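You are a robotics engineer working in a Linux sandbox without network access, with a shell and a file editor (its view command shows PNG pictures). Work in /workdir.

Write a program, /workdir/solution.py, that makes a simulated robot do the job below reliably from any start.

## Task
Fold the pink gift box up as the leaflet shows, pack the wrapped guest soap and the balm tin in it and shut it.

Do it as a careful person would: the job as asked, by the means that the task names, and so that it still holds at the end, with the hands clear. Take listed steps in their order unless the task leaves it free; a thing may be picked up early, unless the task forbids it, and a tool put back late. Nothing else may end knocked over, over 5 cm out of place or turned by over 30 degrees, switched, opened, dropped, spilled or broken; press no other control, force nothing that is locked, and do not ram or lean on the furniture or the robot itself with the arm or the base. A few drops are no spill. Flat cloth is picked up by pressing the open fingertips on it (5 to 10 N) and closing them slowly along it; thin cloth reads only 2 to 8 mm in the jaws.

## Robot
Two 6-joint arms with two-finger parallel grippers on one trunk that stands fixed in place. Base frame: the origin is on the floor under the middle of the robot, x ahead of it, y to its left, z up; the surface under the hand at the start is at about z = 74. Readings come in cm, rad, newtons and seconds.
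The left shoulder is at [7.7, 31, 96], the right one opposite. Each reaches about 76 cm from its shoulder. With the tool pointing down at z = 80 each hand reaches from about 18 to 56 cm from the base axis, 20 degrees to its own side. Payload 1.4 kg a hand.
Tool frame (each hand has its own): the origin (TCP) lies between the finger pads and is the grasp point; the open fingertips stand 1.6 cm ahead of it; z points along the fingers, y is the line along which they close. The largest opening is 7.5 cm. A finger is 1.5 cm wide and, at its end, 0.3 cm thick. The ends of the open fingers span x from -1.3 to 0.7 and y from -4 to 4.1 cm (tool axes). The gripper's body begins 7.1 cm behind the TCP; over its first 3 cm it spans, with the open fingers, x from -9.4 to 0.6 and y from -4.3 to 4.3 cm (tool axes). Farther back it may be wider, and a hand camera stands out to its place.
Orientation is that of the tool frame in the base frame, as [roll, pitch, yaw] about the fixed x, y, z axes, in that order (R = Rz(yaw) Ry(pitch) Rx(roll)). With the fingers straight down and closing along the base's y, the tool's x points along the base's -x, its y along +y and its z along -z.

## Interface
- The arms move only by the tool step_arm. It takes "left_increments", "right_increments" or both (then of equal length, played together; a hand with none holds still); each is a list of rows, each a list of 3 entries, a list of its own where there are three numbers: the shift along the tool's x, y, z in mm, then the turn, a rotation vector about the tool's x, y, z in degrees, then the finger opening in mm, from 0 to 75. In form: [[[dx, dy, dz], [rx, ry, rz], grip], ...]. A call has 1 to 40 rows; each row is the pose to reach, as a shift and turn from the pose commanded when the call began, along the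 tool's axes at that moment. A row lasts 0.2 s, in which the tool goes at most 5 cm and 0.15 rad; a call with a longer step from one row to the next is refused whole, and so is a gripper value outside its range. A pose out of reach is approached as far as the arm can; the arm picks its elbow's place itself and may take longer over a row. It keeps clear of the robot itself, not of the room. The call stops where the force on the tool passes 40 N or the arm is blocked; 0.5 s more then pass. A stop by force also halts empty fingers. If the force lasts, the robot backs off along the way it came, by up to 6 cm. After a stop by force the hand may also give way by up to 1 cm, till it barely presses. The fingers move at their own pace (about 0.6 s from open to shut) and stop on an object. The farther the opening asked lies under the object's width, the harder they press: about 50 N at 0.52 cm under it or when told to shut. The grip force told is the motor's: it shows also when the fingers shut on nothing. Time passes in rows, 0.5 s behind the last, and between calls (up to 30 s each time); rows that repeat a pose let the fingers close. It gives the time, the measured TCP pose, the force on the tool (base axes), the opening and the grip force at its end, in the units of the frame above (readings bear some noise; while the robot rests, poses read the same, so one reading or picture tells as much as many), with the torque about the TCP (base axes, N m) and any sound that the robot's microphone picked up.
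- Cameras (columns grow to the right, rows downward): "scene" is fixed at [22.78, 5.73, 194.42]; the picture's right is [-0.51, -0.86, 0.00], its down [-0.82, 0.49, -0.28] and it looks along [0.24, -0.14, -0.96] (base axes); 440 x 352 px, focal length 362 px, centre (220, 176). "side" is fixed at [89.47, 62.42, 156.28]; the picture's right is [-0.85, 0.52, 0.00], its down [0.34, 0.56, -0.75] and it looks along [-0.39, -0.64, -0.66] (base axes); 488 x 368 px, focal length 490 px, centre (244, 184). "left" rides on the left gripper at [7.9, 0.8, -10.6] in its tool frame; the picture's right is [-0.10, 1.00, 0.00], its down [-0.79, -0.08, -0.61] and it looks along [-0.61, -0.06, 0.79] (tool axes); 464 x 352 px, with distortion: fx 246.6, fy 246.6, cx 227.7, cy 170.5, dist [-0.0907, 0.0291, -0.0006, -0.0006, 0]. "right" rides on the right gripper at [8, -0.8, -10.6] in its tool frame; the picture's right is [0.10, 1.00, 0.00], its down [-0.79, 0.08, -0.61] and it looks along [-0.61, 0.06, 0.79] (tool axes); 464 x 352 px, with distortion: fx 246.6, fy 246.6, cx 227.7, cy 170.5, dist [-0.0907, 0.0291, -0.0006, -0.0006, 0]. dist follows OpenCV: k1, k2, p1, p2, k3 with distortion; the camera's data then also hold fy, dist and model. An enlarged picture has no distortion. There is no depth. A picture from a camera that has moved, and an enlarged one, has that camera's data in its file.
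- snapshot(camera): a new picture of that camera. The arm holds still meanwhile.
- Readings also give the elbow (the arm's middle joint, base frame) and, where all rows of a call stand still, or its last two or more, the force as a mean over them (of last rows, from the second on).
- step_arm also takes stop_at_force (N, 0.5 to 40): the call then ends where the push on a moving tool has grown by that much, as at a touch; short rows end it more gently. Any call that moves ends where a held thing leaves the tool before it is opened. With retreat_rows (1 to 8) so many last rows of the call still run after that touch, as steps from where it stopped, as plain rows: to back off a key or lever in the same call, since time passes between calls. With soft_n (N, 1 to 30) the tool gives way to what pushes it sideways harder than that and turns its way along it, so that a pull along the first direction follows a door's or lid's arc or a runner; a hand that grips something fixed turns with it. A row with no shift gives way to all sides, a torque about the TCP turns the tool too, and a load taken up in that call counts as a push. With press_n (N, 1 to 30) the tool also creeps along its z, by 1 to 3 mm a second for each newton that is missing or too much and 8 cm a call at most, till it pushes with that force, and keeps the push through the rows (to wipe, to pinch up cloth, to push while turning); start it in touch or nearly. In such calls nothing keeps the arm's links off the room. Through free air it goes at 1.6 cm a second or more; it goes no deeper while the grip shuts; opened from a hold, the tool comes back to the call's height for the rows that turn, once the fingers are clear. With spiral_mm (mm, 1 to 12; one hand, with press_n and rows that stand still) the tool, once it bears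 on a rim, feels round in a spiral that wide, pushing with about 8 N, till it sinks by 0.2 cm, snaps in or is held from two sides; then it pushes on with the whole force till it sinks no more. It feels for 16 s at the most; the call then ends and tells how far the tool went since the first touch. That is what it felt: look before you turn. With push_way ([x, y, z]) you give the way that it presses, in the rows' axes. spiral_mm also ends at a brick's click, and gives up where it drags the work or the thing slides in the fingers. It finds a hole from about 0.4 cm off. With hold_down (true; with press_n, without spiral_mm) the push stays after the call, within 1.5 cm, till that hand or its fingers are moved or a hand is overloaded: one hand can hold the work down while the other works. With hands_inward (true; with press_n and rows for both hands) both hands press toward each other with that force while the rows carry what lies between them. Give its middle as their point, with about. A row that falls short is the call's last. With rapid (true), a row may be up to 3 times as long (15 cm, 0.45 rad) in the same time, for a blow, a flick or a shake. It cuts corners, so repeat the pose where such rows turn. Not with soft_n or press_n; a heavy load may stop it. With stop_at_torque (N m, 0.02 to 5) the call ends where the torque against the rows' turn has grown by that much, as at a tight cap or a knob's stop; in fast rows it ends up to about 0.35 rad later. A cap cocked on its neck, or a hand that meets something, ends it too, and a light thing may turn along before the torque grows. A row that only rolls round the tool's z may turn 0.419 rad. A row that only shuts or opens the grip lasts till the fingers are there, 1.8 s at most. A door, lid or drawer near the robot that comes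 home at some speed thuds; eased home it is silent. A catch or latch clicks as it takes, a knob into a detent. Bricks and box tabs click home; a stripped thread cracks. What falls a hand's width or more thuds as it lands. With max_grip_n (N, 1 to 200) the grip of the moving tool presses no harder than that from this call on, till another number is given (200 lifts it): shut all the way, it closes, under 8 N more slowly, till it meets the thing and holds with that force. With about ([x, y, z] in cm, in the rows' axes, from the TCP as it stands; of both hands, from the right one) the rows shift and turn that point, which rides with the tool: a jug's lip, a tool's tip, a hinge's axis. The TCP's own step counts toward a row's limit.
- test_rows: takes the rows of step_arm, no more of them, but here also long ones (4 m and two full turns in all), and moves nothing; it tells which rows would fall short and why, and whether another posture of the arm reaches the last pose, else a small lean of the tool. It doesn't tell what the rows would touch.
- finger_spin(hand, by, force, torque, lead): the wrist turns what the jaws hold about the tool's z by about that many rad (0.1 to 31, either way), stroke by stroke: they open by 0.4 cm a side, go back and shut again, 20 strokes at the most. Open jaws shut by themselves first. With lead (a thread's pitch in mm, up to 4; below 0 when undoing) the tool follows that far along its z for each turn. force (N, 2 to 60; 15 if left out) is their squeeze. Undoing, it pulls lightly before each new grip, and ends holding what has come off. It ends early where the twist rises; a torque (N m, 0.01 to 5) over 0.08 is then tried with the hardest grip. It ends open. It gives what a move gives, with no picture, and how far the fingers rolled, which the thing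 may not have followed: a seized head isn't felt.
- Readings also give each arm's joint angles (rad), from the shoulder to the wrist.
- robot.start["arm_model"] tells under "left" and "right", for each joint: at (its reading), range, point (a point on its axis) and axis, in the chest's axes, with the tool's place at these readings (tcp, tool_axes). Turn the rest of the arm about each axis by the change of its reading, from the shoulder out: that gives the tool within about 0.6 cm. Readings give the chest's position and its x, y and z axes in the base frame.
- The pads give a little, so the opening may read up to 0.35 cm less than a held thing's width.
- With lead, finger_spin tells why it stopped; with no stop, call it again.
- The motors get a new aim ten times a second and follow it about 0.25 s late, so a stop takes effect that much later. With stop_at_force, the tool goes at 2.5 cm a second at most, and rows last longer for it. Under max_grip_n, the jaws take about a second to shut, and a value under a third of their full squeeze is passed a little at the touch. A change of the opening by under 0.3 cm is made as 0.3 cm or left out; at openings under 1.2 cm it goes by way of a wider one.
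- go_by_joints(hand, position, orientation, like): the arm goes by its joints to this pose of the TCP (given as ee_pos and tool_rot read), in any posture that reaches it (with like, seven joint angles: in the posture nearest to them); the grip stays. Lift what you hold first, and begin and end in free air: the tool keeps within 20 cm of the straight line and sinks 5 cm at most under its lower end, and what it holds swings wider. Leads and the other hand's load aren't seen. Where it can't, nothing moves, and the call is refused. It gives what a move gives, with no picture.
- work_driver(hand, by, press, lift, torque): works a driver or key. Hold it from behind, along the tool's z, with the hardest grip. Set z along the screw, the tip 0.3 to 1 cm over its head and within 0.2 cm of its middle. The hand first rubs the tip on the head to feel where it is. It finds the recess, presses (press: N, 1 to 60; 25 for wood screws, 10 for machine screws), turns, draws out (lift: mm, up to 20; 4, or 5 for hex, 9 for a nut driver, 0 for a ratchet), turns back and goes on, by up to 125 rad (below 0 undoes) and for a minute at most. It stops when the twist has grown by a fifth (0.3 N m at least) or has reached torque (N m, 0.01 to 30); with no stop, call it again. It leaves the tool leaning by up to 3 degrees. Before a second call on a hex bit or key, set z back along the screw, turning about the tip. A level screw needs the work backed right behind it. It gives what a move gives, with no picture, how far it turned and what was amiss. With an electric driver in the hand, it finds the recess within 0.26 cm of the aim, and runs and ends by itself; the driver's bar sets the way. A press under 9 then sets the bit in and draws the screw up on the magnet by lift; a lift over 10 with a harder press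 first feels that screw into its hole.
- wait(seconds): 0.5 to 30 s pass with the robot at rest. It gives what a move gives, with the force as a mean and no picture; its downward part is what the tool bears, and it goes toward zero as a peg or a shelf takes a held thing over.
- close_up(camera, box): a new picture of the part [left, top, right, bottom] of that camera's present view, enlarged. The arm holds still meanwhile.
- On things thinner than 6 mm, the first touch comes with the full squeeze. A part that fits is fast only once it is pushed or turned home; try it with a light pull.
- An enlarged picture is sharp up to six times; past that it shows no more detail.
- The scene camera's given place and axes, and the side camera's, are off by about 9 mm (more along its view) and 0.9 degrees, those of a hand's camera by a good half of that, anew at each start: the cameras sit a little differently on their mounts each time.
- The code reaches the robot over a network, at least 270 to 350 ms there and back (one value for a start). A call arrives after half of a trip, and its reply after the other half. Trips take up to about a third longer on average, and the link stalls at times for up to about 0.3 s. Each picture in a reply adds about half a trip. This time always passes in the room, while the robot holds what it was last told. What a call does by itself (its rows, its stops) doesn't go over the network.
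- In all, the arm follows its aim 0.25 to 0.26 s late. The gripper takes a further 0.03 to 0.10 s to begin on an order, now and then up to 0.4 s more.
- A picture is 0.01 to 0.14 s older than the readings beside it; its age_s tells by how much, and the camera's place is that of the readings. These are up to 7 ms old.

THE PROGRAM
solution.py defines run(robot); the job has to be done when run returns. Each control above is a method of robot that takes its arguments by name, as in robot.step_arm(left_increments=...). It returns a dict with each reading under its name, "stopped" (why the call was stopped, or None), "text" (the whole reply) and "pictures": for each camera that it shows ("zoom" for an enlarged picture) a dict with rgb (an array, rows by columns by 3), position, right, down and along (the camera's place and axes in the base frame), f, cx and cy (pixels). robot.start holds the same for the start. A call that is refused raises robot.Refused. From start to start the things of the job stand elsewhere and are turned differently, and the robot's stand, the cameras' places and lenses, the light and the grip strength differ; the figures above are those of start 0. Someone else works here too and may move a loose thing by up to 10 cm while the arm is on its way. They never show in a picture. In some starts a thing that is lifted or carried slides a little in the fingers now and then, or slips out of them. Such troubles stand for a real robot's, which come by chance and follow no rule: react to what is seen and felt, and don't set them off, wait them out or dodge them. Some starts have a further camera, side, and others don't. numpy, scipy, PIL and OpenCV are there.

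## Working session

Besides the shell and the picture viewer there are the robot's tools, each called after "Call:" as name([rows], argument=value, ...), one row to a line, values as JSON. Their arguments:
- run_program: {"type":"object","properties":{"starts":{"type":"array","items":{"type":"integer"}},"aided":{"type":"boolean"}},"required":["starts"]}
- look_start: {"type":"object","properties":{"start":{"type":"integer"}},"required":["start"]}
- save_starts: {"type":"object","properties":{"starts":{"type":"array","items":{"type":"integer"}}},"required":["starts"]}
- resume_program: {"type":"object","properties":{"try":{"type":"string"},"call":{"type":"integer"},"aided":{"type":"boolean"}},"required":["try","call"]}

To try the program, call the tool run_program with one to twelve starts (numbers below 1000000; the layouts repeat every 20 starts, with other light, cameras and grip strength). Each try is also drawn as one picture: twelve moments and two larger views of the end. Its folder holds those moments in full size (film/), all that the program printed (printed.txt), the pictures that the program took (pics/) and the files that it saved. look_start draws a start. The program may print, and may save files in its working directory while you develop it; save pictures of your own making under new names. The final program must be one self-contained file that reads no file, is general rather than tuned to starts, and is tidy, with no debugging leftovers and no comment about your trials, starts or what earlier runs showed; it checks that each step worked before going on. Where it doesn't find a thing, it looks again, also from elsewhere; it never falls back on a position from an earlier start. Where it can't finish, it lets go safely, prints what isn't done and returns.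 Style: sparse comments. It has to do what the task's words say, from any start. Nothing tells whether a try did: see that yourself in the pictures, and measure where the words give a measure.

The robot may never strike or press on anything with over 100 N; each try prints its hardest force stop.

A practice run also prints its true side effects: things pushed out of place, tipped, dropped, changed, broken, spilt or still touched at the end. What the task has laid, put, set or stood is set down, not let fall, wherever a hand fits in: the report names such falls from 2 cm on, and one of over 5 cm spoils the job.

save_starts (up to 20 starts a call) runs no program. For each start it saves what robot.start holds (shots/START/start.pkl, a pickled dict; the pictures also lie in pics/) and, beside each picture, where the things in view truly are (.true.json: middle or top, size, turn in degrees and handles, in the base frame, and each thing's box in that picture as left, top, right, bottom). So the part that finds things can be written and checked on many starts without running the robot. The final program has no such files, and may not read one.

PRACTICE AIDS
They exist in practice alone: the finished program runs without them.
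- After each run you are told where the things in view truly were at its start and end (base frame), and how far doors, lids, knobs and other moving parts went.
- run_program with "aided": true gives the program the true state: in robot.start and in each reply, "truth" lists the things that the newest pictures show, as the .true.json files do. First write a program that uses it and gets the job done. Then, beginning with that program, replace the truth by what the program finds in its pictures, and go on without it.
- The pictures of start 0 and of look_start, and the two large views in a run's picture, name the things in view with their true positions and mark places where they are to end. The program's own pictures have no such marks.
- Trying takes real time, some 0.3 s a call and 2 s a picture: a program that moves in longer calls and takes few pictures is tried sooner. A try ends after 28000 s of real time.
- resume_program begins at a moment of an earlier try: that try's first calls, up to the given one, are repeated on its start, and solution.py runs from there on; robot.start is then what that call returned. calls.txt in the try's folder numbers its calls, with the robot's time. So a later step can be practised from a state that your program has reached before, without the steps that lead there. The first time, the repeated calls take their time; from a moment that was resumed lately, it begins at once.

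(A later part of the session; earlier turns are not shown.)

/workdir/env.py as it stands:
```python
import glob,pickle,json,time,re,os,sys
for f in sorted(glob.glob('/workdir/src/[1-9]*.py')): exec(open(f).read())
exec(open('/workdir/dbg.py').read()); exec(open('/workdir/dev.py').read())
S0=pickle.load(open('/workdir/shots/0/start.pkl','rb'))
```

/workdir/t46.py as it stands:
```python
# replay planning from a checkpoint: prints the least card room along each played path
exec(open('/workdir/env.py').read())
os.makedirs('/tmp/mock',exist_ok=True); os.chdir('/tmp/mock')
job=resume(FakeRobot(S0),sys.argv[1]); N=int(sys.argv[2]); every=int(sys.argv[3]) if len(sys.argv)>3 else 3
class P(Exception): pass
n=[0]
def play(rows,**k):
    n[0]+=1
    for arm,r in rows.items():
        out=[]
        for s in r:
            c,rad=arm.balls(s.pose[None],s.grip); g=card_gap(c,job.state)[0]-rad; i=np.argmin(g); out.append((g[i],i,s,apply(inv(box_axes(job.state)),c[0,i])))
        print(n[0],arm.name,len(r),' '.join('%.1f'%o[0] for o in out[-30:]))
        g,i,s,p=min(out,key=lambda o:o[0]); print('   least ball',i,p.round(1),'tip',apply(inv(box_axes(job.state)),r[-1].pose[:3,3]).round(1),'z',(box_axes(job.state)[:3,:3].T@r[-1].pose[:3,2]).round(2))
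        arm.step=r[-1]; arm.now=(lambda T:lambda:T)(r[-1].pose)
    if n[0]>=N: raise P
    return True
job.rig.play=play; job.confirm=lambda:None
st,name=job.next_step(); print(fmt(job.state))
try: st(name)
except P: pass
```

Call:
run_program(starts=[5,12,13,17,2,4], aided=true)

```text
start 5: the program ran to its end; ended at 1337 s after 619 calls; force stops 0; side effects: none; picture: runs/083_start5/film.png
truly, at the start (base frame, cm): pink gift box middle [32.2, -15.2, 74.1], turned -122.0 degrees; wrapped guest soap middle [35.4, 25.9, 75.4], turned -94.0 degrees; pink gift box inside top [32.5, -15.4, 74.3], turned -122.0 degrees; balm tin middle [34.7, 16.5, 75.3], turned -94.0 degrees; pink gift box back wall middle [39.8, -20.1, 74.1], turned to -0.0 degrees (shut 90.0, open 0.0); pink gift box right back ear middle [33.8, -29.3, 74.1], turned to 0.0 degrees (shut 90.0, open 0.0); pink gift box right outer wall middle [25.6, -25.5, 74.1], turned to -0.0 degrees (shut 90.0, open 0.0); pink gift box front wall middle [24.5, -10.4, 74.1], turned to 0.0 degrees (shut 90.0, open 0.0); pink gift box left back ear middle [45.6, -10.7, 74.1], turned to 0.0 degrees (shut 90.0, open 0.0); pink gift box left outer wall middle [38.7, -4.9, 74.1], turned to -0.0 degrees (shut 90.0, open 0.0); pink gift box lid middle [47.3, -24.8, 74.1], turned to -0.0 degrees (shut 90.0, open 0.0); pink gift box right wall top middle [23.6, -28.7, 74.1], turned to 0.0 degrees (shut 90.0, open 0.0); pink gift box right front ear middle [18.7, -19.7, 74.1], turned to -0.0 degrees (shut 90.0, open 0.0); pink gift box right lid wing middle [41.8, -33.5, 74.1], turned to 0.0 degrees (shut 90.0, open 0.0); pink gift box left wall top middle [40.7, -1.7, 74.1], turned to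 0.0 degrees (shut 90.0, open 0.0); pink gift box left front ear middle [30.5, -1.1, 74.1], turned to -0.0 degrees (shut 90.0, open 0.0)
truly, at the end (base frame, cm): pink gift box middle [37.5, -21.2, 74.1], turned -90.0 degrees; wrapped guest soap middle [35.4, 25.9, 75.4], turned -94.0 degrees; pink gift box inside top [37.9, -21.2, 74.3], turned -90.0 degrees; balm tin middle [34.7, 16.5, 75.3], turned -94.0 degrees; pink gift box right lid wing middle [48.5, -31.5, 85.1], turned to 0.1 degrees (shut 90.0, open 0.0); pink gift box right front ear middle [34.0, -29.9, 77.6], turned to 84.9 degrees (shut 90.0, open 0.0); pink gift box right back ear middle [42.0, -29.7, 78.1], turned to 90.5 degrees (shut 90.0, open 0.0); pink gift box tuck flap middle [53.0, -21.3, 92.4], turned to -0.9 degrees (shut 90.0, open 0.0); pink gift box lid middle [48.6, -21.3, 85.2], turned to -8.9 degrees (shut 90.0, open 0.0); pink gift box front wall middle [31.6, -21.1, 77.5], turned to 85.5 degrees (shut 90.0, open 0.0); pink gift box right outer wall middle [37.4, -33.4, 74.2], turned to 0.1 degrees (shut 90.0, open 0.0); pink gift box right wall top middle [37.4, -37.2, 74.2], turned to -0.1 degrees (shut 90.0, open 0.0); pink gift box right inner wall middle [37.3, -40.8, 74.2], turned to 0.1 degrees (shut 90.0, open 0.0); pink gift box left lid wing middle [48.6, -11.0, 85.1], turned to -0.5 degrees (shut 90.0, open 0.0); pink gift box left inner wall middle [37.6, -1.5, 74.2], turned to 0.7 degrees (shut 90.0, open 0.0); pink gift box left wall top middle [37.6, -5.2, 74.2], turned to 0.6 degrees (shut 90.0, open 0.0)
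truly, parts that move: pink gift box back wall turns from 90 (shut) to 0 (open) degrees: -0 at the start, -0 to 158 on the way, 67.8 at the end; pink gift box right back ear turns from 90 (shut) to 0 (open) degrees: 0 at the start, -65.3 to 172 on the way, 90.5 at the end; pink gift box right outer wall turns from 90 (shut) to 0 (open) degrees: -0 at the start, -0 to 0.3 on the way, 0.1 at the end; pink gift box front wall turns from 90 (shut) to 0 (open) degrees: 0 at the start, 0 to 145.1 on the way, 85.5 at the end; pink gift box left back ear turns from 90 (shut) to 0 (open) degrees: 0 at the start, -65.3 to 171.8 on the way, 91.6 at the end; pink gift box left outer wall turns from 90 (shut) to 0 (open) degrees: -0 at the start, -0 to 2.2 on the way, -0 at the end; pink gift box lid turns from 90 (shut) to 0 (open) degrees: -0 at the start, -26.7 to 14.6 on the way, -8.9 at the end; pink gift box right wall top turns from 90 (shut) to 0 (open) degrees: 0 at the start, -0.1 to 0.1 on the way, -0.1 at the end
Trying again, as the box has moved
FAILED raise side (outerL) did not work raise_side outerL t=1335 n=619 cpu=147 {('fold_ear', 'back earR'): 2, ('raise_side', 'outerL'): 5}

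start 12: the program ran to its end; ended at 939 s after 393 calls; force stops 0; side effects: none; picture: runs/083_start12/film.png
truly, at the start (base frame, cm): pink gift box middle [24.0, -5.3, 74.1], turned -121.0 degrees; wrapped guest soap middle [25.5, 30.8, 75.4], turned 6.0 degrees; pink gift box inside top [24.4, -5.5, 74.3], turned -121.0 degrees; balm tin middle [34.9, 31.8, 75.3], turned 6.0 degrees; pink gift box left outer wall middle [30.3, 5.2, 74.1], turned to -0.0 degrees (shut 90.0, open 0.0); pink gift box back wall middle [31.8, -10.0, 74.1], turned to -0.0 degrees (shut 90.0, open 0.0); pink gift box left back ear middle [37.3, -0.5, 74.1], turned to 0.0 degrees (shut 90.0, open 0.0); pink gift box front wall middle [16.3, -0.6, 74.1], turned to 0.0 degrees (shut 90.0, open 0.0); pink gift box left wall top middle [32.3, 8.4, 74.1], turned to 0.0 degrees (shut 90.0, open 0.0); pink gift box left front ear middle [22.1, 8.7, 74.1], turned to -0.0 degrees (shut 90.0, open 0.0); pink gift box left inner wall middle [34.2, 11.6, 74.1], turned to 0.0 degrees (shut 90.0, open 0.0); pink gift box right outer wall middle [17.7, -15.8, 74.1], turned to -0.0 degrees (shut 90.0, open 0.0); bamboo tray middle [29.7, 31.3, 74.6], turned 6.0 degrees; pink gift box right back ear middle [26.0, -19.3, 74.1], turned to 0.0 degrees (shut 90.0, open 0.0); pink gift box lid middle [39.4, -14.5, 74.1], turned to -0.0 degrees (shut 90.0, open 0.0); pink gift box left lid wing middle [44.6, -5.8, 74.1], turned to 0.0 degrees (shut 90.0, open 0.0)
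truly, at the end (base frame, cm): pink gift box middle [36.1, -26.9, 74.1], turned -92.0 degrees; wrapped guest soap middle [25.5, 30.8, 75.4], turned 6.0 degrees; pink gift box inside top [36.5, -26.9, 74.3], turned -92.0 degrees; balm tin middle [34.9, 31.8, 75.3], turned 6.0 degrees; pink gift box tuck flap middle [48.9, -27.2, 93.6], turned to -1.1 degrees (shut 90.0, open 0.0); pink gift box right lid wing middle [45.3, -37.4, 85.8], turned to 0.1 degrees (shut 90.0, open 0.0); pink gift box right front ear middle [28.8, -37.7, 77.2], turned to -8.2 degrees (shut 90.0, open 0.0); pink gift box lid middle [45.6, -27.2, 85.8], turned to -7.6 degrees (shut 90.0, open 0.0); pink gift box left inner wall middle [36.6, -7.2, 74.2], turned to 0.0 degrees (shut 90.0, open 0.0); pink gift box front wall middle [29.5, -26.7, 77.4], turned to 73.2 degrees (shut 90.0, open 0.0); pink gift box left lid wing middle [45.9, -16.9, 85.8], turned to 0.0 degrees (shut 90.0, open 0.0); pink gift box left wall top middle [36.5, -10.9, 74.2], turned to -0.0 degrees (shut 90.0, open 0.0); pink gift box left front ear middle [32.1, -18.1, 78.0], turned to 86.3 degrees (shut 90.0, open 0.0); pink gift box left outer wall middle [36.4, -14.6, 74.2], turned to 0.0 degrees (shut 90.0, open 0.0); pink gift box right outer wall middle [35.7, -39.1, 74.2], turned to 0.0 degrees (shut 90.0, open 0.0); pink gift box right back ear middle [43.0, -38.0, 77.1], turned to -18.4 degrees (shut 90.0, open 0.0)
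truly, parts that move: pink gift box left outer wall turns from 90 (shut) to 0 (open) degrees: -0 at the start, -0 to 0.2 on the way, 0 at the end; pink gift box back wall turns from 90 (shut) to 0 (open) degrees: -0 at the start, -0 to 151 on the way, 75 at the end; pink gift box left back ear turns from 90 (shut) to 0 (open) degrees: 0 at the start, -41.5 to 0.1 on the way, -18.9 at the end; pink gift box front wall turns from 90 (shut) to 0 (open) degrees: 0 at the start, 0 to 146.6 on the way, 73.2 at the end; pink gift box left wall top turns from 90 (shut) to 0 (open) degrees: 0 at the start, -0.1 to 0.1 on the way, -0 at the end; pink gift box left front ear turns from 90 (shut) to 0 (open) degrees: -0 at the start, -23.3 to 166.6 on the way, 86.3 at the end; pink gift box left inner wall turns from 90 (shut) to 0 (open) degrees: 0 at the start, 0 to 0.1 on the way, 0 at the end; pink gift box right outer wall turns from 90 (shut) to 0 (open) degrees: -0 at the start, -0 to 0.4 on the way, 0 at the end
Trying again, as the box has moved
Trying again, as the box has moved
Trying again, as the box has moved
Trying again, as the box has moved
FAILED fold ear (back earL) did not work fold_ear back earL t=937 n=393 cpu=128 {('fold_ear', 'back earL'): 5}

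start 13: the program ran to its end; ended at 1169 s after 460 calls; force stops 0; side effects: none; picture: runs/083_start13/film.png
truly, at the start (base frame, cm): pink gift box middle [33.6, -28.9, 74.1], turned -63.0 degrees; wrapped guest soap middle [36.8, 8.2, 75.4], turned -23.0 degrees; pink gift box inside top [34.0, -28.7, 74.3], turned -63.0 degrees; balm tin middle [45.5, 4.5, 75.3], turned -23.0 degrees; pink gift box front wall middle [25.6, -32.9, 74.1], turned to 0.0 degrees (shut 90.0, open 0.0); pink gift box left front ear middle [20.7, -23.0, 74.1], turned to -0.0 degrees (shut 90.0, open 0.0); pink gift box left outer wall middle [28.1, -17.9, 74.1], turned to -0.0 degrees (shut 90.0, open 0.0); pink gift box left wall top middle [26.5, -14.6, 74.1], turned to -0.0 degrees (shut 90.0, open 0.0); pink gift box back wall middle [41.7, -24.8, 74.1], turned to -0.0 degrees (shut 90.0, open 0.0); pink gift box right front ear middle [30.6, -42.7, 74.1], turned to -0.0 degrees (shut 90.0, open 0.0); pink gift box left back ear middle [36.7, -15.0, 74.1], turned to 0.0 degrees (shut 90.0, open 0.0); pink gift box right outer wall middle [39.1, -39.8, 74.1], turned to -0.0 degrees (shut 90.0, open 0.0); pink gift box left inner wall middle [24.8, -11.3, 74.1], turned to 0.0 degrees (shut 90.0, open 0.0); pink gift box right back ear middle [46.5, -34.7, 74.1], turned to 0.0 degrees (shut 90.0, open 0.0); pink gift box right wall top middle [40.8, -43.2, 74.1], turned to 0.0 degrees (shut 90.0, open 0.0); pink gift box lid middle [49.7, -20.8, 74.1], turned to -0.0 degrees (shut 90.0, open 0.0)
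truly, at the end (base frame, cm): pink gift box middle [37.2, -30.9, 74.1], turned -90.0 degrees; wrapped guest soap middle [36.8, 8.2, 75.4], turned -23.0 degrees; pink gift box inside top [37.6, -30.9, 74.3], turned -90.0 degrees; balm tin middle [45.5, 4.5, 75.3], turned -23.0 degrees; pink gift box right front ear middle [30.3, -41.9, 77.2], turned to -4.0 degrees (shut 90.0, open 0.0); pink gift box tuck flap middle [49.8, -30.9, 93.7], turned to -1.1 degrees (shut 90.0, open 0.0); pink gift box front wall middle [30.5, -30.9, 77.3], turned to 71.1 degrees (shut 90.0, open 0.0); pink gift box right lid wing middle [46.6, -41.1, 85.8], turned to 0.1 degrees (shut 90.0, open 0.0); pink gift box lid middle [46.7, -30.9, 85.8], turned to -5.7 degrees (shut 90.0, open 0.0); pink gift box left lid wing middle [46.7, -20.7, 85.8], turned to 0.1 degrees (shut 90.0, open 0.0); pink gift box left front ear middle [32.9, -22.2, 78.1], turned to 85.7 degrees (shut 90.0, open 0.0); pink gift box right outer wall middle [37.2, -43.1, 74.2], turned to 0.0 degrees (shut 90.0, open 0.0); pink gift box right wall top middle [37.2, -46.8, 74.2], turned to -0.1 degrees (shut 90.0, open 0.0); pink gift box right back ear middle [44.4, -41.8, 77.1], turned to -16.0 degrees (shut 90.0, open 0.0); pink gift box back wall middle [43.8, -30.9, 77.4], turned to 74.5 degrees (shut 90.0, open 0.0); pink gift box left inner wall middle [37.2, -11.2, 74.2], turned to 0.0 degrees (shut 90.0, open 0.0)
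truly, parts that move: pink gift box front wall turns from 90 (shut) to 0 (open) degrees: 0 at the start, 0 to 143.9 on the way, 71.1 at the end; pink gift box left front ear turns from 90 (shut) to 0 (open) degrees: -0 at the start, -16.6 to 164.8 on the way, 85.7 at the end; pink gift box left outer wall turns from 90 (shut) to 0 (open) degrees: -0 at the start, -0 to 0.2 on the way, 0 at the end; pink gift box left wall top turns from 90 (shut) to 0 (open) degrees: -0 at the start, -0.1 to 0.2 on the way, -0.1 at the end; pink gift box back wall turns from 90 (shut) to 0 (open) degrees: -0 at the start, -0 to 150.2 on the way, 74.5 at the end; pink gift box right front ear turns from 90 (shut) to 0 (open) degrees: -0 at the start, -16.6 to 0.2 on the way, -4 at the end; pink gift box left back ear turns from 90 (shut) to 0 (open) degrees: 0 at the start, -37 to 0.2 on the way, -15.9 at the end; pink gift box right outer wall turns from 90 (shut) to 0 (open) degrees: -0 at the start, -0 to 0.2 on the way, 0 at the end
Trying again, as the left hand was held up
Trying again, as the box has moved
Trying again, as the box has moved
Trying again, as the box has moved
Trying again, as the box has moved
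FAILED fold ear (back earL) did not work fold_ear back earL t=1167 n=460 cpu=169 {('raise_wall', 'front'): 2, ('fold_ear', 'back earL'): 5}

start 17: the program ran to its end; ended at 458 s after 221 calls; force stops 0; side effects: none; picture: runs/083_start17/film.png
truly, at the start (base frame, cm): pink gift box middle [27.7, -22.4, 74.1], turned -54.0 degrees; wrapped guest soap middle [33.1, 11.9, 75.4], turned 133.0 degrees; pink gift box inside top [28.0, -22.1, 74.3], turned -54.0 degrees; balm tin middle [26.7, 18.8, 75.3], turned 133.0 degrees; bamboo tray middle [30.2, 15.0, 74.6], turned 133.0 degrees; pink gift box left lid wing middle [36.2, -3.6, 74.1], turned to 0.0 degrees (shut 90.0, open 0.0); pink gift box left back ear middle [28.5, -8.2, 74.1], turned to 0.0 degrees (shut 90.0, open 0.0); pink gift box right outer wall middle [34.9, -32.3, 74.1], turned to -0.0 degrees (shut 90.0, open 0.0); pink gift box front wall middle [20.4, -27.7, 74.1], turned to 0.0 degrees (shut 90.0, open 0.0); pink gift box right front ear middle [27.0, -36.5, 74.1], turned to -0.0 degrees (shut 90.0, open 0.0); pink gift box back wall middle [35.0, -17.1, 74.1], turned to -0.0 degrees (shut 90.0, open 0.0); pink gift box right wall top middle [37.1, -35.3, 74.1], turned to 0.0 degrees (shut 90.0, open 0.0); pink gift box right back ear middle [41.4, -26.0, 74.1], turned to 0.0 degrees (shut 90.0, open 0.0); pink gift box left inner wall middle [16.2, -6.5, 74.1], turned to 0.0 degrees (shut 90.0, open 0.0); pink gift box left wall top middle [18.3, -9.5, 74.1], turned to 0.0 degrees (shut 90.0, open 0.0); pink gift box right inner wall middle [39.3, -38.3, 74.1], turned to 0.0 degrees (shut 90.0, open 0.0)
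truly, at the end (base frame, cm): pink gift box middle [37.9, -10.2, 74.1], turned 169.0 degrees; wrapped guest soap middle [33.1, 11.9, 75.4], turned 133.0 degrees; pink gift box inside top [37.8, -10.6, 74.3], turned 169.0 degrees; balm tin middle [26.7, 18.8, 75.3], turned 133.0 degrees; pink gift box tuck flap middle [36.3, -18.3, 94.8], turned to -1.3 degrees (shut 90.0, open 0.0); pink gift box right lid wing middle [26.5, -14.9, 86.4], turned to 0.2 degrees (shut 90.0, open 0.0); pink gift box lid middle [36.6, -16.9, 86.4], turned to -6.2 degrees (shut 90.0, open 0.0); pink gift box left lid wing middle [46.6, -18.9, 86.4], turned to 0.3 degrees (shut 90.0, open 0.0); pink gift box right back ear middle [25.9, -14.5, 77.4], turned to -16.7 degrees (shut 90.0, open 0.0); pink gift box back wall middle [36.8, -15.9, 77.6], turned to 87.3 degrees (shut 90.0, open 0.0); pink gift box left back ear middle [47.3, -18.8, 77.4], turned to -16.7 degrees (shut 90.0, open 0.0); bamboo tray middle [30.2, 15.0, 74.6], turned 133.0 degrees; pink gift box right front ear middle [28.8, 0.7, 74.2], turned to 0.2 degrees (shut 90.0, open 0.0); pink gift box right outer wall middle [25.9, -7.8, 74.2], turned to 0.0 degrees (shut 90.0, open 0.0); pink gift box right wall top middle [22.2, -7.1, 74.2], turned to -0.0 degrees (shut 90.0, open 0.0); pink gift box right inner wall middle [18.6, -6.4, 74.2], turned to -0.0 degrees (shut 90.0, open 0.0)
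truly, parts that move: pink gift box left lid wing turns from 90 (shut) to 0 (open) degrees: 0 at the start, 0 to 0.3 on the way, 0.3 at the end; pink gift box left back ear turns from 90 (shut) to 0 (open) degrees: 0 at the start, -37.9 to 0.3 on the way, -16.7 at the end; pink gift box right outer wall turns from 90 (shut) to 0 (open) degrees: -0 at the start, -0 to 0.2 on the way, 0 at the end; pink gift box front wall turns from 90 (shut) to 0 (open) degrees: 0 at the start, 0 to 1.2 on the way, 0.9 at the end; pink gift box right front ear turns from 90 (shut) to 0 (open) degrees: -0 at the start, -0 to 0.2 on the way, 0.2 at the end; pink gift box back wall turns from 90 (shut) to 0 (open) degrees: -0 at the start, -0 to 150.2 on the way, 87.3 at the end; pink gift box right wall top turns from 90 (shut) to 0 (open) degrees: 0 at the start, 0 to 0 on the way, -0 at the end; pink gift box right back ear turns from 90 (shut) to 0 (open) degrees: 0 at the start, -37.9 to 0.2 on the way, -16.7 at the end
FAILED the box was not seen clearly crease_wall back t=456 n=221 cpu=48 {}

start 2: the program ran to its end; ended at 1558 s after 699 calls; force stops 2, the hardest at 40 N; side effects: none; picture: runs/083_start2/film.png
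truly, at the start (base frame, cm): pink gift box middle [27.4, -5.3, 74.1], turned -94.0 degrees; wrapped guest soap middle [41.5, 20.9, 75.4], turned 155.0 degrees; pink gift box inside top [27.8, -5.4, 74.3], turned -94.0 degrees; balm tin middle [33.0, 24.9, 75.3], turned 155.0 degrees; pink gift box front wall middle [18.4, -4.8, 74.1], turned to 0.0 degrees (shut 90.0, open 0.0); pink gift box back wall middle [36.4, -5.9, 74.1], turned to -0.0 degrees (shut 90.0, open 0.0); pink gift box left outer wall middle [28.1, 6.9, 74.1], turned to -0.0 degrees (shut 90.0, open 0.0); pink gift box left front ear middle [19.2, 6.2, 74.1], turned to -0.0 degrees (shut 90.0, open 0.0); pink gift box right outer wall middle [26.6, -17.6, 74.1], turned to -0.0 degrees (shut 90.0, open 0.0); pink gift box left back ear middle [37.0, 5.1, 74.1], turned to 0.0 degrees (shut 90.0, open 0.0); pink gift box right front ear middle [17.8, -15.8, 74.1], turned to -0.0 degrees (shut 90.0, open 0.0); pink gift box left wall top middle [28.4, 10.6, 74.1], turned to 0.0 degrees (shut 90.0, open 0.0); pink gift box right back ear middle [35.6, -16.9, 74.1], turned to 0.0 degrees (shut 90.0, open 0.0); pink gift box right wall top middle [26.4, -21.3, 74.1], turned to 0.0 degrees (shut 90.0, open 0.0); bamboo tray middle [37.7, 22.7, 74.6], turned 155.0 degrees; pink gift box lid middle [45.3, -6.5, 74.1], turned to -0.0 degrees (shut 90.0, open 0.0)
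truly, at the end (base frame, cm): pink gift box middle [39.6, -21.1, 74.1], turned -93.0 degrees; wrapped guest soap middle [41.5, 20.9, 75.4], turned 155.0 degrees; pink gift box inside top [40.0, -21.2, 74.3], turned -93.0 degrees; balm tin middle [33.0, 24.9, 75.3], turned 155.0 degrees; pink gift box right lid wing middle [49.8, -31.9, 85.3], turned to 0.1 degrees (shut 90.0, open 0.0); pink gift box left inner wall middle [40.2, -10.9, 81.7], turned to 69.5 degrees (shut 90.0, open 0.0); pink gift box left lid wing middle [48.7, -13.1, 86.4], turned to 71.0 degrees (shut 90.0, open 0.0); pink gift box left wall top middle [40.3, -8.0, 79.8], turned to 31.5 degrees (shut 90.0, open 0.0); pink gift box right front ear middle [35.7, -29.5, 77.6], turned to 89.1 degrees (shut 90.0, open 0.0); pink gift box tuck flap middle [54.5, -21.9, 92.7], turned to -0.8 degrees (shut 90.0, open 0.0); pink gift box right back ear middle [43.6, -29.9, 78.1], turned to 88.8 degrees (shut 90.0, open 0.0); pink gift box lid middle [50.4, -21.7, 85.3], turned to -7.4 degrees (shut 90.0, open 0.0); pink gift box left front ear middle [36.7, -12.4, 77.6], turned to 87.5 degrees (shut 90.0, open 0.0); pink gift box right wall top middle [38.8, -37.1, 74.2], turned to -0.0 degrees (shut 90.0, open 0.0); pink gift box left outer wall middle [40.2, -10.2, 76.8], turned to 51.0 degrees (shut 90.0, open 0.0); pink gift box right outer wall middle [39.0, -33.4, 74.2], turned to 0.3 degrees (shut 90.0, open 0.0)
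truly, parts that move: pink gift box front wall turns from 90 (shut) to 0 (open) degrees: 0 at the start, 0 to 144.6 on the way, 85.2 at the end; pink gift box back wall turns from 90 (shut) to 0 (open) degrees: -0 at the start, -0 to 152.5 on the way, 68.7 at the end; pink gift box left outer wall turns from 90 (shut) to 0 (open) degrees: -0 at the start, -0 to 91.1 on the way, 51 at the end; pink gift box left front ear turns from 90 (shut) to 0 (open) degrees: -0 at the start, -17.7 to 167.9 on the way, 87.5 at the end; pink gift box right outer wall turns from 90 (shut) to 0 (open) degrees: -0 at the start, -0 to 1.4 on the way, 0.3 at the end; pink gift box left back ear turns from 90 (shut) to 0 (open) degrees: 0 at the start, -47 to 160.6 on the way, 82.4 at the end; pink gift box right front ear turns from 90 (shut) to 0 (open) degrees: -0 at the start, -17.7 to 172 on the way, 89.1 at the end; pink gift box left wall top turns from 90 (shut) to 0 (open) degrees: 0 at the start, -0.4 to 63.1 on the way, 31.5 at the end
Trying again, as a move was cut short
Trying again, as a move was cut short
Trying again, as the left hand was held up
Trying again, as the left hand was held up
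FAILED roll side (innerL) did not work roll_side innerL t=1556 n=699 cpu=232 {('raise_side', 'outerL'): 4, ('roll_side', 'innerL'): 5}

start 4: the program ran to its end; ended at 1196 s after 579 calls; force stops 0; side effects: none; picture: runs/083_start4/film.png
truly, at the start (base frame, cm): pink gift box middle [32.2, -17.3, 74.1], turned -93.0 degrees; wrapped guest soap middle [43.8, 26.1, 75.4], turned -95.0 degrees; pink gift box inside top [32.6, -17.4, 74.3], turned -93.0 degrees; balm tin middle [43.0, 16.8, 75.3], turned -95.0 degrees; pink gift box back wall middle [41.2, -17.8, 74.1], turned to -0.0 degrees (shut 90.0, open 0.0); pink gift box left inner wall middle [33.1, 2.3, 74.1], turned to 0.0 degrees (shut 90.0, open 0.0); pink gift box left wall top middle [32.9, -1.4, 74.1], turned to 0.0 degrees (shut 90.0, open 0.0); pink gift box left back ear middle [41.6, -6.8, 74.1], turned to 0.0 degrees (shut 90.0, open 0.0); pink gift box left outer wall middle [32.7, -5.1, 74.1], turned to -0.0 degrees (shut 90.0, open 0.0); pink gift box front wall middle [23.1, -16.9, 74.1], turned to -0.0 degrees (shut 90.0, open 0.0); pink gift box right back ear middle [40.5, -28.8, 74.1], turned to 0.0 degrees (shut 90.0, open 0.0); pink gift box right outer wall middle [31.6, -29.6, 74.1], turned to -0.0 degrees (shut 90.0, open 0.0); pink gift box lid middle [50.1, -18.2, 74.1], turned to -0.0 degrees (shut 90.0, open 0.0); pink gift box left front ear middle [23.8, -5.9, 74.1], turned to -0.0 degrees (shut 90.0, open 0.0); pink gift box left lid wing middle [50.6, -8.0, 74.1], turned to 0.0 degrees (shut 90.0, open 0.0); bamboo tray middle [43.4, 22.0, 74.6], turned -95.0 degrees
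truly, at the end (base frame, cm): pink gift box middle [37.3, -21.2, 74.1], turned -92.0 degrees; wrapped guest soap middle [43.8, 26.1, 75.4], turned -95.0 degrees; pink gift box inside top [37.7, -21.2, 74.3], turned -92.0 degrees; balm tin middle [43.0, 16.8, 75.3], turned -95.0 degrees; pink gift box right front ear middle [32.6, -29.6, 78.0], turned to 87.7 degrees (shut 90.0, open 0.0); pink gift box right lid wing middle [48.2, -31.9, 85.0], turned to 0.1 degrees (shut 90.0, open 0.0); pink gift box right back ear middle [41.6, -29.9, 78.2], turned to 89.8 degrees (shut 90.0, open 0.0); pink gift box tuck flap middle [53.3, -21.9, 92.2], turned to -0.9 degrees (shut 90.0, open 0.0); pink gift box lid middle [48.7, -21.7, 85.0], turned to -8.0 degrees (shut 90.0, open 0.0); pink gift box front wall middle [30.6, -21.0, 77.3], turned to 71.4 degrees (shut 90.0, open 0.0); pink gift box right outer wall middle [36.8, -33.5, 74.2], turned to 0.0 degrees (shut 90.0, open 0.0); pink gift box right wall top middle [36.6, -37.2, 74.2], turned to -0.0 degrees (shut 90.0, open 0.0); pink gift box right inner wall middle [36.5, -40.9, 74.2], turned to -0.0 degrees (shut 90.0, open 0.0); pink gift box back wall middle [44.4, -21.5, 77.3], turned to 65.7 degrees (shut 90.0, open 0.0); pink gift box left lid wing middle [49.1, -11.5, 85.0], turned to 0.2 degrees (shut 90.0, open 0.0); pink gift box left front ear middle [33.4, -12.3, 78.0], turned to 84.5 degrees (shut 90.0, open 0.0)
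truly, parts that move: pink gift box back wall turns from 90 (shut) to 0 (open) degrees: -0 at the start, -0 to 153.4 on the way, 65.7 at the end; pink gift box left inner wall turns from 90 (shut) to 0 (open) degrees: 0 at the start, -0.1 to 2.4 on the way, 0.2 at the end; pink gift box left wall top turns from 90 (shut) to 0 (open) degrees: 0 at the start, -0.2 to 2.6 on the way, 0 at the end; pink gift box left back ear turns from 90 (shut) to 0 (open) degrees: 0 at the start, -50.6 to 172 on the way, 90 at the end; pink gift box left outer wall turns from 90 (shut) to 0 (open) degrees: -0 at the start, -0 to 2.4 on the way, 0 at the end; pink gift box front wall turns from 90 (shut) to 0 (open) degrees: -0 at the start, -0 to 146 on the way, 71.4 at the end; pink gift box right back ear turns from 90 (shut) to 0 (open) degrees: 0 at the start, -50.6 to 172 on the way, 89.8 at the end; pink gift box right outer wall turns from 90 (shut) to 0 (open) degrees: -0 at the start, -0 to 0.3 on the way, 0 at the end
FAILED raise side (outerL) did not work raise_side outerL t=1195 n=579 cpu=122 {('raise_side', 'outerL'): 5}
```

```bash
cd /workdir; cat lg.py | head -30; ./lg.py '083:(5|12)' - 230 2>/dev/null | head -5; for s in 5 12; do echo "--- $s"; sed -E 's/( [0-9\/-]+){4,} / .. /g; s/room \[[^]]*\] \[[^]]*\]//' runs/083_start$s/log.txt | tr -d '\n' | sed 's/#/\n#/g' | cut -c1-330; echo; done
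```

```text
#!/usr/bin/env python
# lg.py RUNGLOB [regex|-] [width] [full]: one line per op
import sys,re,glob
pat=sys.argv[2] if len(sys.argv)>2 and sys.argv[2]!='-' else ''; W=int(sys.argv[3]) if len(sys.argv)>3 else 200; full=len(sys.argv)>4
for f in sorted(glob.glob('/workdir/runs/'+sys.argv[1].replace(':','_start')+'/log.txt')):
    t=re.sub(r'\s+',' ',open(f).read()); print('==',f.split('/')[-2])
    t=re.sub(r'\[ ','[',t); t=re.sub(r' \]',']',t); t=re.sub(r'(\d)\.(?=[ \]])',r'\1',t); t=t.replace('-0 ','0 ').replace('the arm would meet','meets')
    op=''
    for l in re.findall(r'.*?\[n\d+ t\d+\]|.+$',t):
        l=l.strip(); a,_,b=l.partition('=>')
        m=re.search(r'# (\w+ \w+( ear.)?)',l); op=m.group(1) if m else op
        if not re.search(pat,op+' '+l): continue
        if not full:
            a=re.sub(r'(?<![\[\d.-])(?:-?\d+(?:/-?\d+)* ){6,}(?![\d. -]*\])',lambda m:(lambda v:'~'+max(v,key=lambda x:sum(map(int,x.split('/'))))+'>'+v[-1]+' ')(m.group(0).split()),a)
            a=re.sub(r'room \[([^]]*)\] \[([^]]*)\]',lambda m:'r%.1f/%.1f'%(min(map(float,m.group(1).split()[:3]+m.group(2).split()[:3])),min(float(m.group(1).split()[3]),float(m.group(2).split()[3]))),a)
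        print(a[:W].replace('# ',''),'=>',re.sub(r' t\d+\]',']',b.strip())[-110:])
--- 5
cal x=32.7 y=-14.8 yaw=-32.0 gauge [0.35 0.12 0.   0.   0.   0.01] n 49
# raise_wall back drag [  41.  -15. -100.]   => x=36.8 y=-20.0 yaw=-63.7 [n64 t114]drag [  41.  -15. -100.]   => x=38.6 y=-15.2 yaw=-91.7 [n78 t155] .. lag0.8   => back=44 lid=2 [n118 t236]
# crease_wall back  .. lag0.7 143 lag0.5 .. lag0.6 .. lag1.5   => back=92 lid=-9 tuck=-1 beL=-32 beR=-32 y=-13.8 [n164 t339]
# raise_wall front drag [ 43. -19. -50.]   => back=85 x=41.8 y=-18.1 yaw=-54.4 [n180 t407]drag [ 43. -19. -50.]   => yaw=-52.5 [n193 t442] .. lag1.9   => front=46 back=83 yaw=-54.0 [n234 t516]
# crease_wall front  .. lag1.1 141 lag1.0 .. lag1.0   => front=85 feL=-6 feR=-6 x=43.5 y=-20.7 yaw=-57.7 [n268 t585]
# fold_ear front earL carry [ 38. -21.   0.]   => back=80 x=38.8 yaw=-1.1 [n284 t624] .. lag1.0   => front=73 feL=88 [n310 t681]
# fold_ear back earL  .. lag1.3   => beL=95 [n340 t740]
# fold_ear front earR  .. lag0.5   => beL=92 feR=85 [n368 t803]
# fold_ear back earR  MOVED [-0.5  0.9  0.9] err [ 0.1 -0.1  0.5]   !! back off   => back=77 beR=-24 x=40.8 y=-17.9 yaw=-23.5 [n388 t858]
# fold_ear back earR carry [ 36. -15.   0.]   => front=86 x=36.7 y=-15.1 yaw=-0.0 [n406 t904] .. lag1.1   => back=67 beR=91 [n436 t970]
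# raise_side outerL carry [ 38. -21.   0.]   => x=38.0 y=-20.7 [n454 t1015] .. lag1.4   =>  [n496 t1097]
# raise_side outerL  .. lag1.7   =>  [n538 t1177]
# raise_side outerL  .. lag1.8   =>  [n579 t1258]
# raise_side outerL  .. lag1.3   =>  [n619 t1335]
# raise_side outerL 

--- 12
cal x=24.1 y=-5.1 yaw=-31.3 gauge [ 0.15  0.28  0.    0.    0.   -0.  ] n 41
# raise_wall back drag [ 35.  -6. -88.]   => x=33.7 y=-19.0 yaw=-62.6 [n54 t102]drag [ 35.  -6. -88.]   => x=34.2 y=-8.0 yaw=-88.7 [n68 t142] .. lag0.8   => back=44 [n110 t227]
# crease_wall back  .. lag0.5 142 lag0.1 .. lag0.6 .. lag0.9   => back=88 lid=-7 tuck=-1 beL=-19 beR=-19 y=-5.8 yaw=-90.5 [n157 t332]
# raise_wall front drag [ 43. -16. -38.]   => back=78 x=31.8 y=-16.4 yaw=-71.0 [n174 t394]drag [ 43. -16. -38.]   => x=40.1 yaw=-40.4 [n187 t433]drag [ 43. -16. -38.]   => x=42.1 yaw=-38.4 [n202 t471] .. lag1.8   => front=45 x=42.5 yaw=-40.4 [n244 t550]
# crease_wall front  .. lag0.9 142 lag0.5 .. lag0.7   => front=86 feL=-8 feR=-8 y=-16.9 [n279 t627]
# fold_ear front earL carry [ 38. -21.   0.]   => x=38.6 y=-20.9 yaw=-0.3 [n294 t670] .. lag0.7   => front=73 feL=87 [n323 t735]
# fold_ear back earL  MOVED [-0.5 -1.4 -0.4] err [0.  0.1 0. ]   !! back off   => x=37.9 y=-22.5 [n341 t787]
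# fold_ear back earL  MOVED [-0.5 -1.3 -0.3] err [-0.   0.1  0.1]   !! back off   => x=37.3 y=-23.9 [n358 t837]
# fold_ear back earL  MOVED [-0.6 -1.4 -0. ] err [-0. -0. -0.]   !! back off   => x=36.7 y=-25.3 [n376 t888]
# fold_ear back earL  MOVED [-0.6 -1.4 -0.5] err [-0.1  0.1  0.1]   !! back off   => x=36.1 y=-26.8 [n393 t937]
# fold_ear back earL 
```

```bash
cd /workdir; ./lg.py '083:[24]' - 150 | cut -c1-260; ./lg.py '083:1[37]' - 150 | cut -c1-260; cat tq.sh
```

```text
== 083_start2
cal x=26.7 y=-5.3 yaw=-2.6 gauge [-0.79 -0.63 0 0 0 0.02] n 45 raise_wall back drag [37 -12 -100]  => x=35.4 y=-19.4 yaw=-52.7 [n59]
drag [37 -12 -100]  => x=34.7 y=-12.6 yaw=-84.8 [n72]
r1.1/0.5 ~100>44 lag1.0  => back=44 lid=4 [n113]
crease_wall back r1.1/1.0 ~139>139 lag0.9 142 lag0.6 ~146/3>146/-8 lag0.6 ~152>89 lag1.0  => back=89 lid=-7 tuck=-1 beL=-22 beR=-22 y=-10.3 [n158]
raise_wall front drag [41 -16 -62]  => back=81 x=39.5 y=-15.1 yaw=-61.7 [n172]
r0.3/-0.0 ~96>48 lag1.7  => front=48 [n212]
crease_wall front r0.6/0.6 ~136>136 lag1.0 141 lag1.1 ~145>85 lag1.2  => front=85 feL=-5 feR=-5 x=40.8 y=-17.7 yaw=-58.5 [n245]
fold_ear front earL carry [38 -21 0]  => x=38.4 y=-20.7 yaw=0.5 [n260]
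r1.0/1.0 ~168>88 lag0.9  => front=73 feL=88 [n287]
fold_ear back earL r1.1/0.7 ~161>86 lag1.6  => beL=83 wL=63 x=38.9 y=-21.1 yaw=-3.4 [n318]
fold_ear front earR r0.9/0.9 ~172>90 lag1.1  => front=70 feR=90 [n345]
fold_ear back earR r0.5/0.9 ~172>98 lag0.9  => back=71 beR=89 [n374]
raise_side outerL r0.6/-5.8 ~0>0 lag2.1  => [n403]
raise_side outerL r0.7/-4.8 0 [412]>> stopped in row 3 (left hand): the force on the tool passed its limit at 40 N (the readings are from after the  => [n425]
raise_side outerL r0.6/-6.0 0 [436]>> stopped in row 3 (left hand): the force on the tool passed its limit at 40 N (the readings are from after the  => [n448]
raise_side outerL carry [38 -24 12]  => front=85 back=73 x=38.5 y=-23.8 yaw=12.5 [n466]
r1.5/0.6 ~90>44 lag1.2  => back=70 oL=44 iL=1 [n506]
roll_side innerL carry [38 -21 0]  => x=38.2 y=-21.5 yaw=0.2 [n520]
r0.7/0.4 ~44/1/1>44/1/1 lag0.7 ~91/25/5>91/25/5 lag4.7 !! back off  => back=75 wL=72 oL=50 tL=9 x=38.5 y=-22.0 [n557]
roll_side innerL r0.9/0.4 ~50/9/0>50/9/0 lag0.9 ~90/34/114>90/34/114 lag2.3w0.9 [603]>> stopped in row 5 (left hand): the held thing left the tool  => wL=66 oL=52 tL=31 iL=69 y=-21.4 [n613]
roll_side innerL r1.0/0.4 ~53/32/69>52/32/69 lag0.7 ~90/35/114>90/35/114 lag2.1w1.1 [653]>> stopped in row 5 (left hand): the held thing left the to => wL=57 x=39.3 y=-20.8 [n663]
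roll_side innerL r1.2/0.4 ~53/31/70>52/31/70 lag0.9 ~89/32/112>89/31/113 lag2.2w1.5 !! back off  => back=69 wL=71 [n699]
roll_side innerL => 
== 083_start4
cal x=32.8 y=-17.0 yaw=-2.1 gauge [0.43 0 0 0 0 0.01] n 49 raise_wall back drag [41 -15 -100]  => x=36.5 y=-19.7 yaw=-46.0 [n62]
drag [41 -15 -100]  => x=38.0 y=-20.6 yaw=-67.7 [n79]
drag [41 -15 -100]  => x=39.4 y=-15.7 yaw=-95.1 [n96]
r1.0/0.5 ~96>43 lag0.8  => back=42 lid=8 [n139]
crease_wall back r1.2/0.9 ~138>138 lag0.6 142 lag0.5 ~147/7>147/-9 lag0.7 ~153>90 lag1.0  => back=90 lid=-8 tuck=-1 beL=-24 beR=-24 y=-14.1 [n188]
raise_wall front drag [41 -13 -62]  => back=81 x=41.6 y=-13.6 yaw=-63.8 [n204]
r0.6/-0.0 ~98>48 lag1.8  => front=48 [n245]
crease_wall front r0.5/0.5 ~137>137 lag0.7 142 lag0.8 ~146>86 lag0.9  => front=86 feL=-8 feR=-8 x=42.2 y=-14.9 [n280]
fold_ear front earL carry [38 -21 0]  => back=79 x=38.1 y=-20.8 yaw=-0.9 [n295]
r1.0/1.0 ~162>85 lag0.8  => front=74 feL=85 [n325]
fold_ear back earL r1.1/0.9 ~172>98 lag1.3  => back=76 beL=90 [n355]
fold_ear front earR r0.8/1.0 ~169>88 lag0.7  => front=71 feR=88 [n384]
fold_ear back earR r0.5/0.4 ~172>95 lag0.9  => back=65 beR=90 [n414]
raise_side outerL r1.4/0.6 ~2>0 lag1.4  => [n455]
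raise_side outerL r1.4/0.6 ~2>0 lag1.1  => [n497]
raise_side outerL r1.4/0.6 ~2>0 lag1.6  => [n538]
raise_side outerL r1.4/0.6 ~2>0 lag1.3  => [n579]
raise_side outerL => 
== 083_start13
cal x=32.5 y=-29.1 yaw=25.7 gauge [-0.54 0.36 0 0 0 -0.02] n 47 raise_wall back drag [35 -24 -100]  => x=37.4 y=-27.3 yaw=-12.5 [n64]
drag [35 -24 -100]  => x=34.5 y=-26.6 yaw=-43.9 [n78]
drag [35 -24 -100]  => x=36.6 y=-22.1 yaw=-69.5 [n92]
drag [35 -24 -100]  => x=36.0 y=-22.7 yaw=-96.7 [n107]
r0.4/0.5 ~100>44 lag0.7 err149 tR-39  => back=44 lid=4 [n149]
crease_wall back drag [35 -24 -88] err163 tR-35  => back=41 x=34.9 y=-23.5 yaw=-86.9 [n163]
r0.6/0.1 ~136>136 lag0.7 141 lag0.4 ~144/4>144/-6 lag0.6 ~150>87 lag0.7 err210 tR-25  => back=87 lid=-6 tuck=-1 beL=-16 beR=-16 y=-21.8 [n210]
raise_wall front drag [37 -19 -74]  => back=81 x=36.7 y=-19.7 yaw=-71.0 [n224]
r-0.2/-0.0 ~8>0 lag7.7 !! back off  => back=79 y=-21.6 yaw=-77.7 [n261]
raise_wall front drag [37 -19 -74]  => y=-19.4 yaw=-72.5 [n275]
r-0.2/-0.0 ~84>41 lag1.8  => front=41 x=37.4 y=-21.2 yaw=-78.8 [n316]
crease_wall front r0.6/0.3 ~136>136 lag1.0 141 lag0.9 ~144>85 lag0.9  => front=85 feL=-4 feR=-4 x=38.2 y=-23.9 yaw=-84.1 [n349]
fold_ear front earL carry [38 -27 0]  => back=75 x=37.8 y=-26.8 yaw=-0.2 [n366]
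r1.0/1.1 ~165>86 lag0.8  => front=71 feL=86 [n394]
fold_ear back earL r0.6/0.7 MOVED [-0.4 -1.1 -0.1] err [-0.1 -0.1 -0.5] !! back off  => x=37.4 y=-27.9 [n411]
fold_ear back earL r0.8/0.7 MOVED [-0.4 -1 -0.1] err [-0.2 -0.1 -0.5] !! back off  => x=37.0 y=-28.9 [n428]
fold_ear back earL r1.0/0.6 MOVED [-0.4 -1.1 -0.3] err [-0.1 -0.1 -0.4] !! back off  => x=36.5 y=-30.0 [n444]
fold_ear back earL r1.2/0.6 MOVED [-0.4 -1.2 -0.5] err [-0.2 0 -0.6] !! back off  => x=36.1 y=-31.2 [n460]
fold_ear back earL => 
== 083_start17
cal x=25.7 y=-22.5 yaw=36.2 gauge [-2.12 -0.17 0 0 0 0] n 45 raise_wall back drag [37 -12 -100]  => x=27.9 y=-26.6 yaw=-7.9 [n59]
drag [37 -12 -100] err74 feR-28  => x=25.3 yaw=-36.9 [n74]
drag [37 -12 -100]  => x=31.1 y=-25.3 yaw=-63.5 [n88]
drag [37 -12 -100]  => x=34.0 y=-13.2 yaw=-94.5 [n101]
drag [37 -12 -100]  => x=35.5 y=-12.1 yaw=-100.6 [n116]
r0.7/0.9 ~101>45 lag1.0  => back=45 [n159]
crease_wall back r1.0/0.3 ~135>135 lag0.6 141 lag0.6 ~144/0>145/-7 lag0.6 ~150>87 lag0.8 err203 UNCLEAR err209 UNCLEAR err215 UNCLEAR err221 UNCLEAR => 
#!/bin/sh
# tq.sh RUN a b side(L/R) hand(left/right)
python3 - "$@" <<'P'
import sys,re,glob
d=glob.glob('/workdir/runs/'+sys.argv[1]+'*')[0]; a,b=int(sys.argv[2]),int(sys.argv[3]); keys=sys.argv[4].split(','); hand=sys.argv[5]
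for l in open(d+'/trace.txt'):
    n=int(l.split()[0])
    if a<=n<=b:
        head=l.split('|')[0].replace('back ear','be').replace('front ear','fe'); v=dict(re.findall(r'(\w+)=(\S+)',head))
        h=[p for p in l.split('|') if p.strip().startswith(hand)][0].strip()[len(hand):]
        print(n,' '.join(f'{k[:2]}{v.get(k,0)}' for k in keys),re.sub(' +',' ',h))
P
```

```bash
cd /workdir; export OMP_NUM_THREADS=1; ./tq.sh 083_start4 420 447 x,y,outerL,topL,innerL left | cut -c1-90; python t46.py 083_start12/ck_0323.pkl 4 | cut -c1-200
```

```text
420 x37.3 y-21.1 ou0 to0 in0  w0.00 g0 [0]
421 x37.3 y-21.1 ou0 to0 in0  w7.18 g0 [38. -0.1 78.5]
422 x37.3 y-21.1 ou0 to0 in0  w0.00 g0 [0]
423 x37.3 y-21.1 ou0 to0 in0  w7.18 g0 [38.2 -0.2 76.4]
424 x37.3 y-21.1 ou0 to0 in0  w7.18 g0 [38. -0. 76.]
425 x37.3 y-21.1 ou0 to0 in0  w7.20 g2 [38. -0.8 76.1]
426 x37.3 y-21.1 ou0 to0 in0  w7.22 g2 [38. -2. 76.1]
427 x37.3 y-21.1 ou0 to0 in0  w7.21 g2 [38.1 -1.3 77. ]
428 x37.3 y-21.1 ou0 to0 in0  w7.20 g1 [38.2 -0.4 77.8]
429 x37.3 y-21.1 ou0 to0 in0  w7.18 g0 [38.4 -0.1 77.7]
430 x37.3 y-21.1 ou0 to0 in0  w7.18 g0 [38. 1.2 77.8]
431 x37.3 y-21.1 ou0 to0 in0  w7.18 g0 [38.2 0.6 77.5]
432 x37.3 y-21.1 ou0 to0 in0  w7.18 g0 [38. 0. 76.3]
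433 x37.3 y-21.1 ou0 to0 in0  w7.18 g0 [38.1 0.1 76. ]
434 x37.3 y-21.1 ou0 to0 in0  w7.18 g0 [38.2 -1.1 76. ]
435 x37.3 y-21.1 ou0 to0 in0  w7.22 g2 [38.2 -2.1 76. ]
436 x37.3 y-21.1 ou0 to0 in0  w7.21 g1 [38.3 -1.4 77. ]
437 x37.3 y-21.1 ou0 to0 in0  w7.20 g1 [38.4 -0.5 77.7]
438 x37.3 y-21.1 ou1 to0 in0  w7.19 g0 [38.5 0.5 78.1]
439 x37.3 y-21.1 ou2 to1 in0  w7.22 g2 [38.5 0.3 78.8]
440 x37.3 y-21.2 ou0 to0 in0  w7.18 g0 [38.3 -2.3 83.2]
441 x37.3 y-21.2 ou0 to0 in0  w3.98 g0 [38. -3.8 85.5]
442 x37.3 y-21.2 ou0 to0 in0  w3.08 g0 [37.8 -7. 87.5]
443 x37.3 y-21.2 ou0 to0 in0  w3.08 g0 [ 37.6 -11.2 89.2]
444 x37.3 y-21.2 ou0 to0 in0  w3.08 g0 [ 37.6 -15.4 88.4]
445 x37.3 y-21.2 ou0 to0 in0  w3.08 g0 [37.8 -9.6 88.2]
446 x37.3 y-21.2 ou0 to0 in0  w3.08 g0 [37.9 -3.2 84.8]
447 x37.3 y-21.2 ou0 to0 in0  w3.08 g0 [38.2 -1.1 87.2]
front=75 back=76 lid=-8 front earL=87 back earL=-21 wingL=1 topL=1 innerL=-3 front earR=-8 back earR=-19 outerR=-2 topR=14 innerR=-15 x=38.5 y=-21.0
1 right 9 19.9 18.1 16.0 13.9 11.8 9.6 7.3 7.3 7.3
   least ball 3 [-2.3 -5.4 12.9] tip [-2.  -5.  12.8] z [-0. -0. -1.]
2 right 11 6.7 6.2 5.6 5.1 4.6 4.2 3.9 3.5 3.1 2.5 2.5
   least ball 0 [-1.7 -4.6  3. ] tip [-2.  -5.   2.8] z [-0. -0. -1.]
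3 left 35 19.0 18.7 18.4 17.8 17.0 16.2 15.3 14.2 13.1 12.2 11.3 10.5 9.7 9.1 8.5 8.0 7.6 7.2 6.9 6.7 6.4 5.8 5.3 4.8 4.5 4.3 4.1 3.5 3.5 3.5
   least ball 3 [ 7.1 15.8  8.3] tip [ 6.7 15.6  8.1] z [ 0.25 -0.92 -0.31]
4 left 11 3.4 2.7 2.1 1.9 2.1 1.4 0.9 0.2 -0.1 -0.1 -0.1
   least ball 4 [ 8.3 13.   2.5] tip [ 9.1 11.5  2.1] z [ 0.25 -0.92 -0.31]
```

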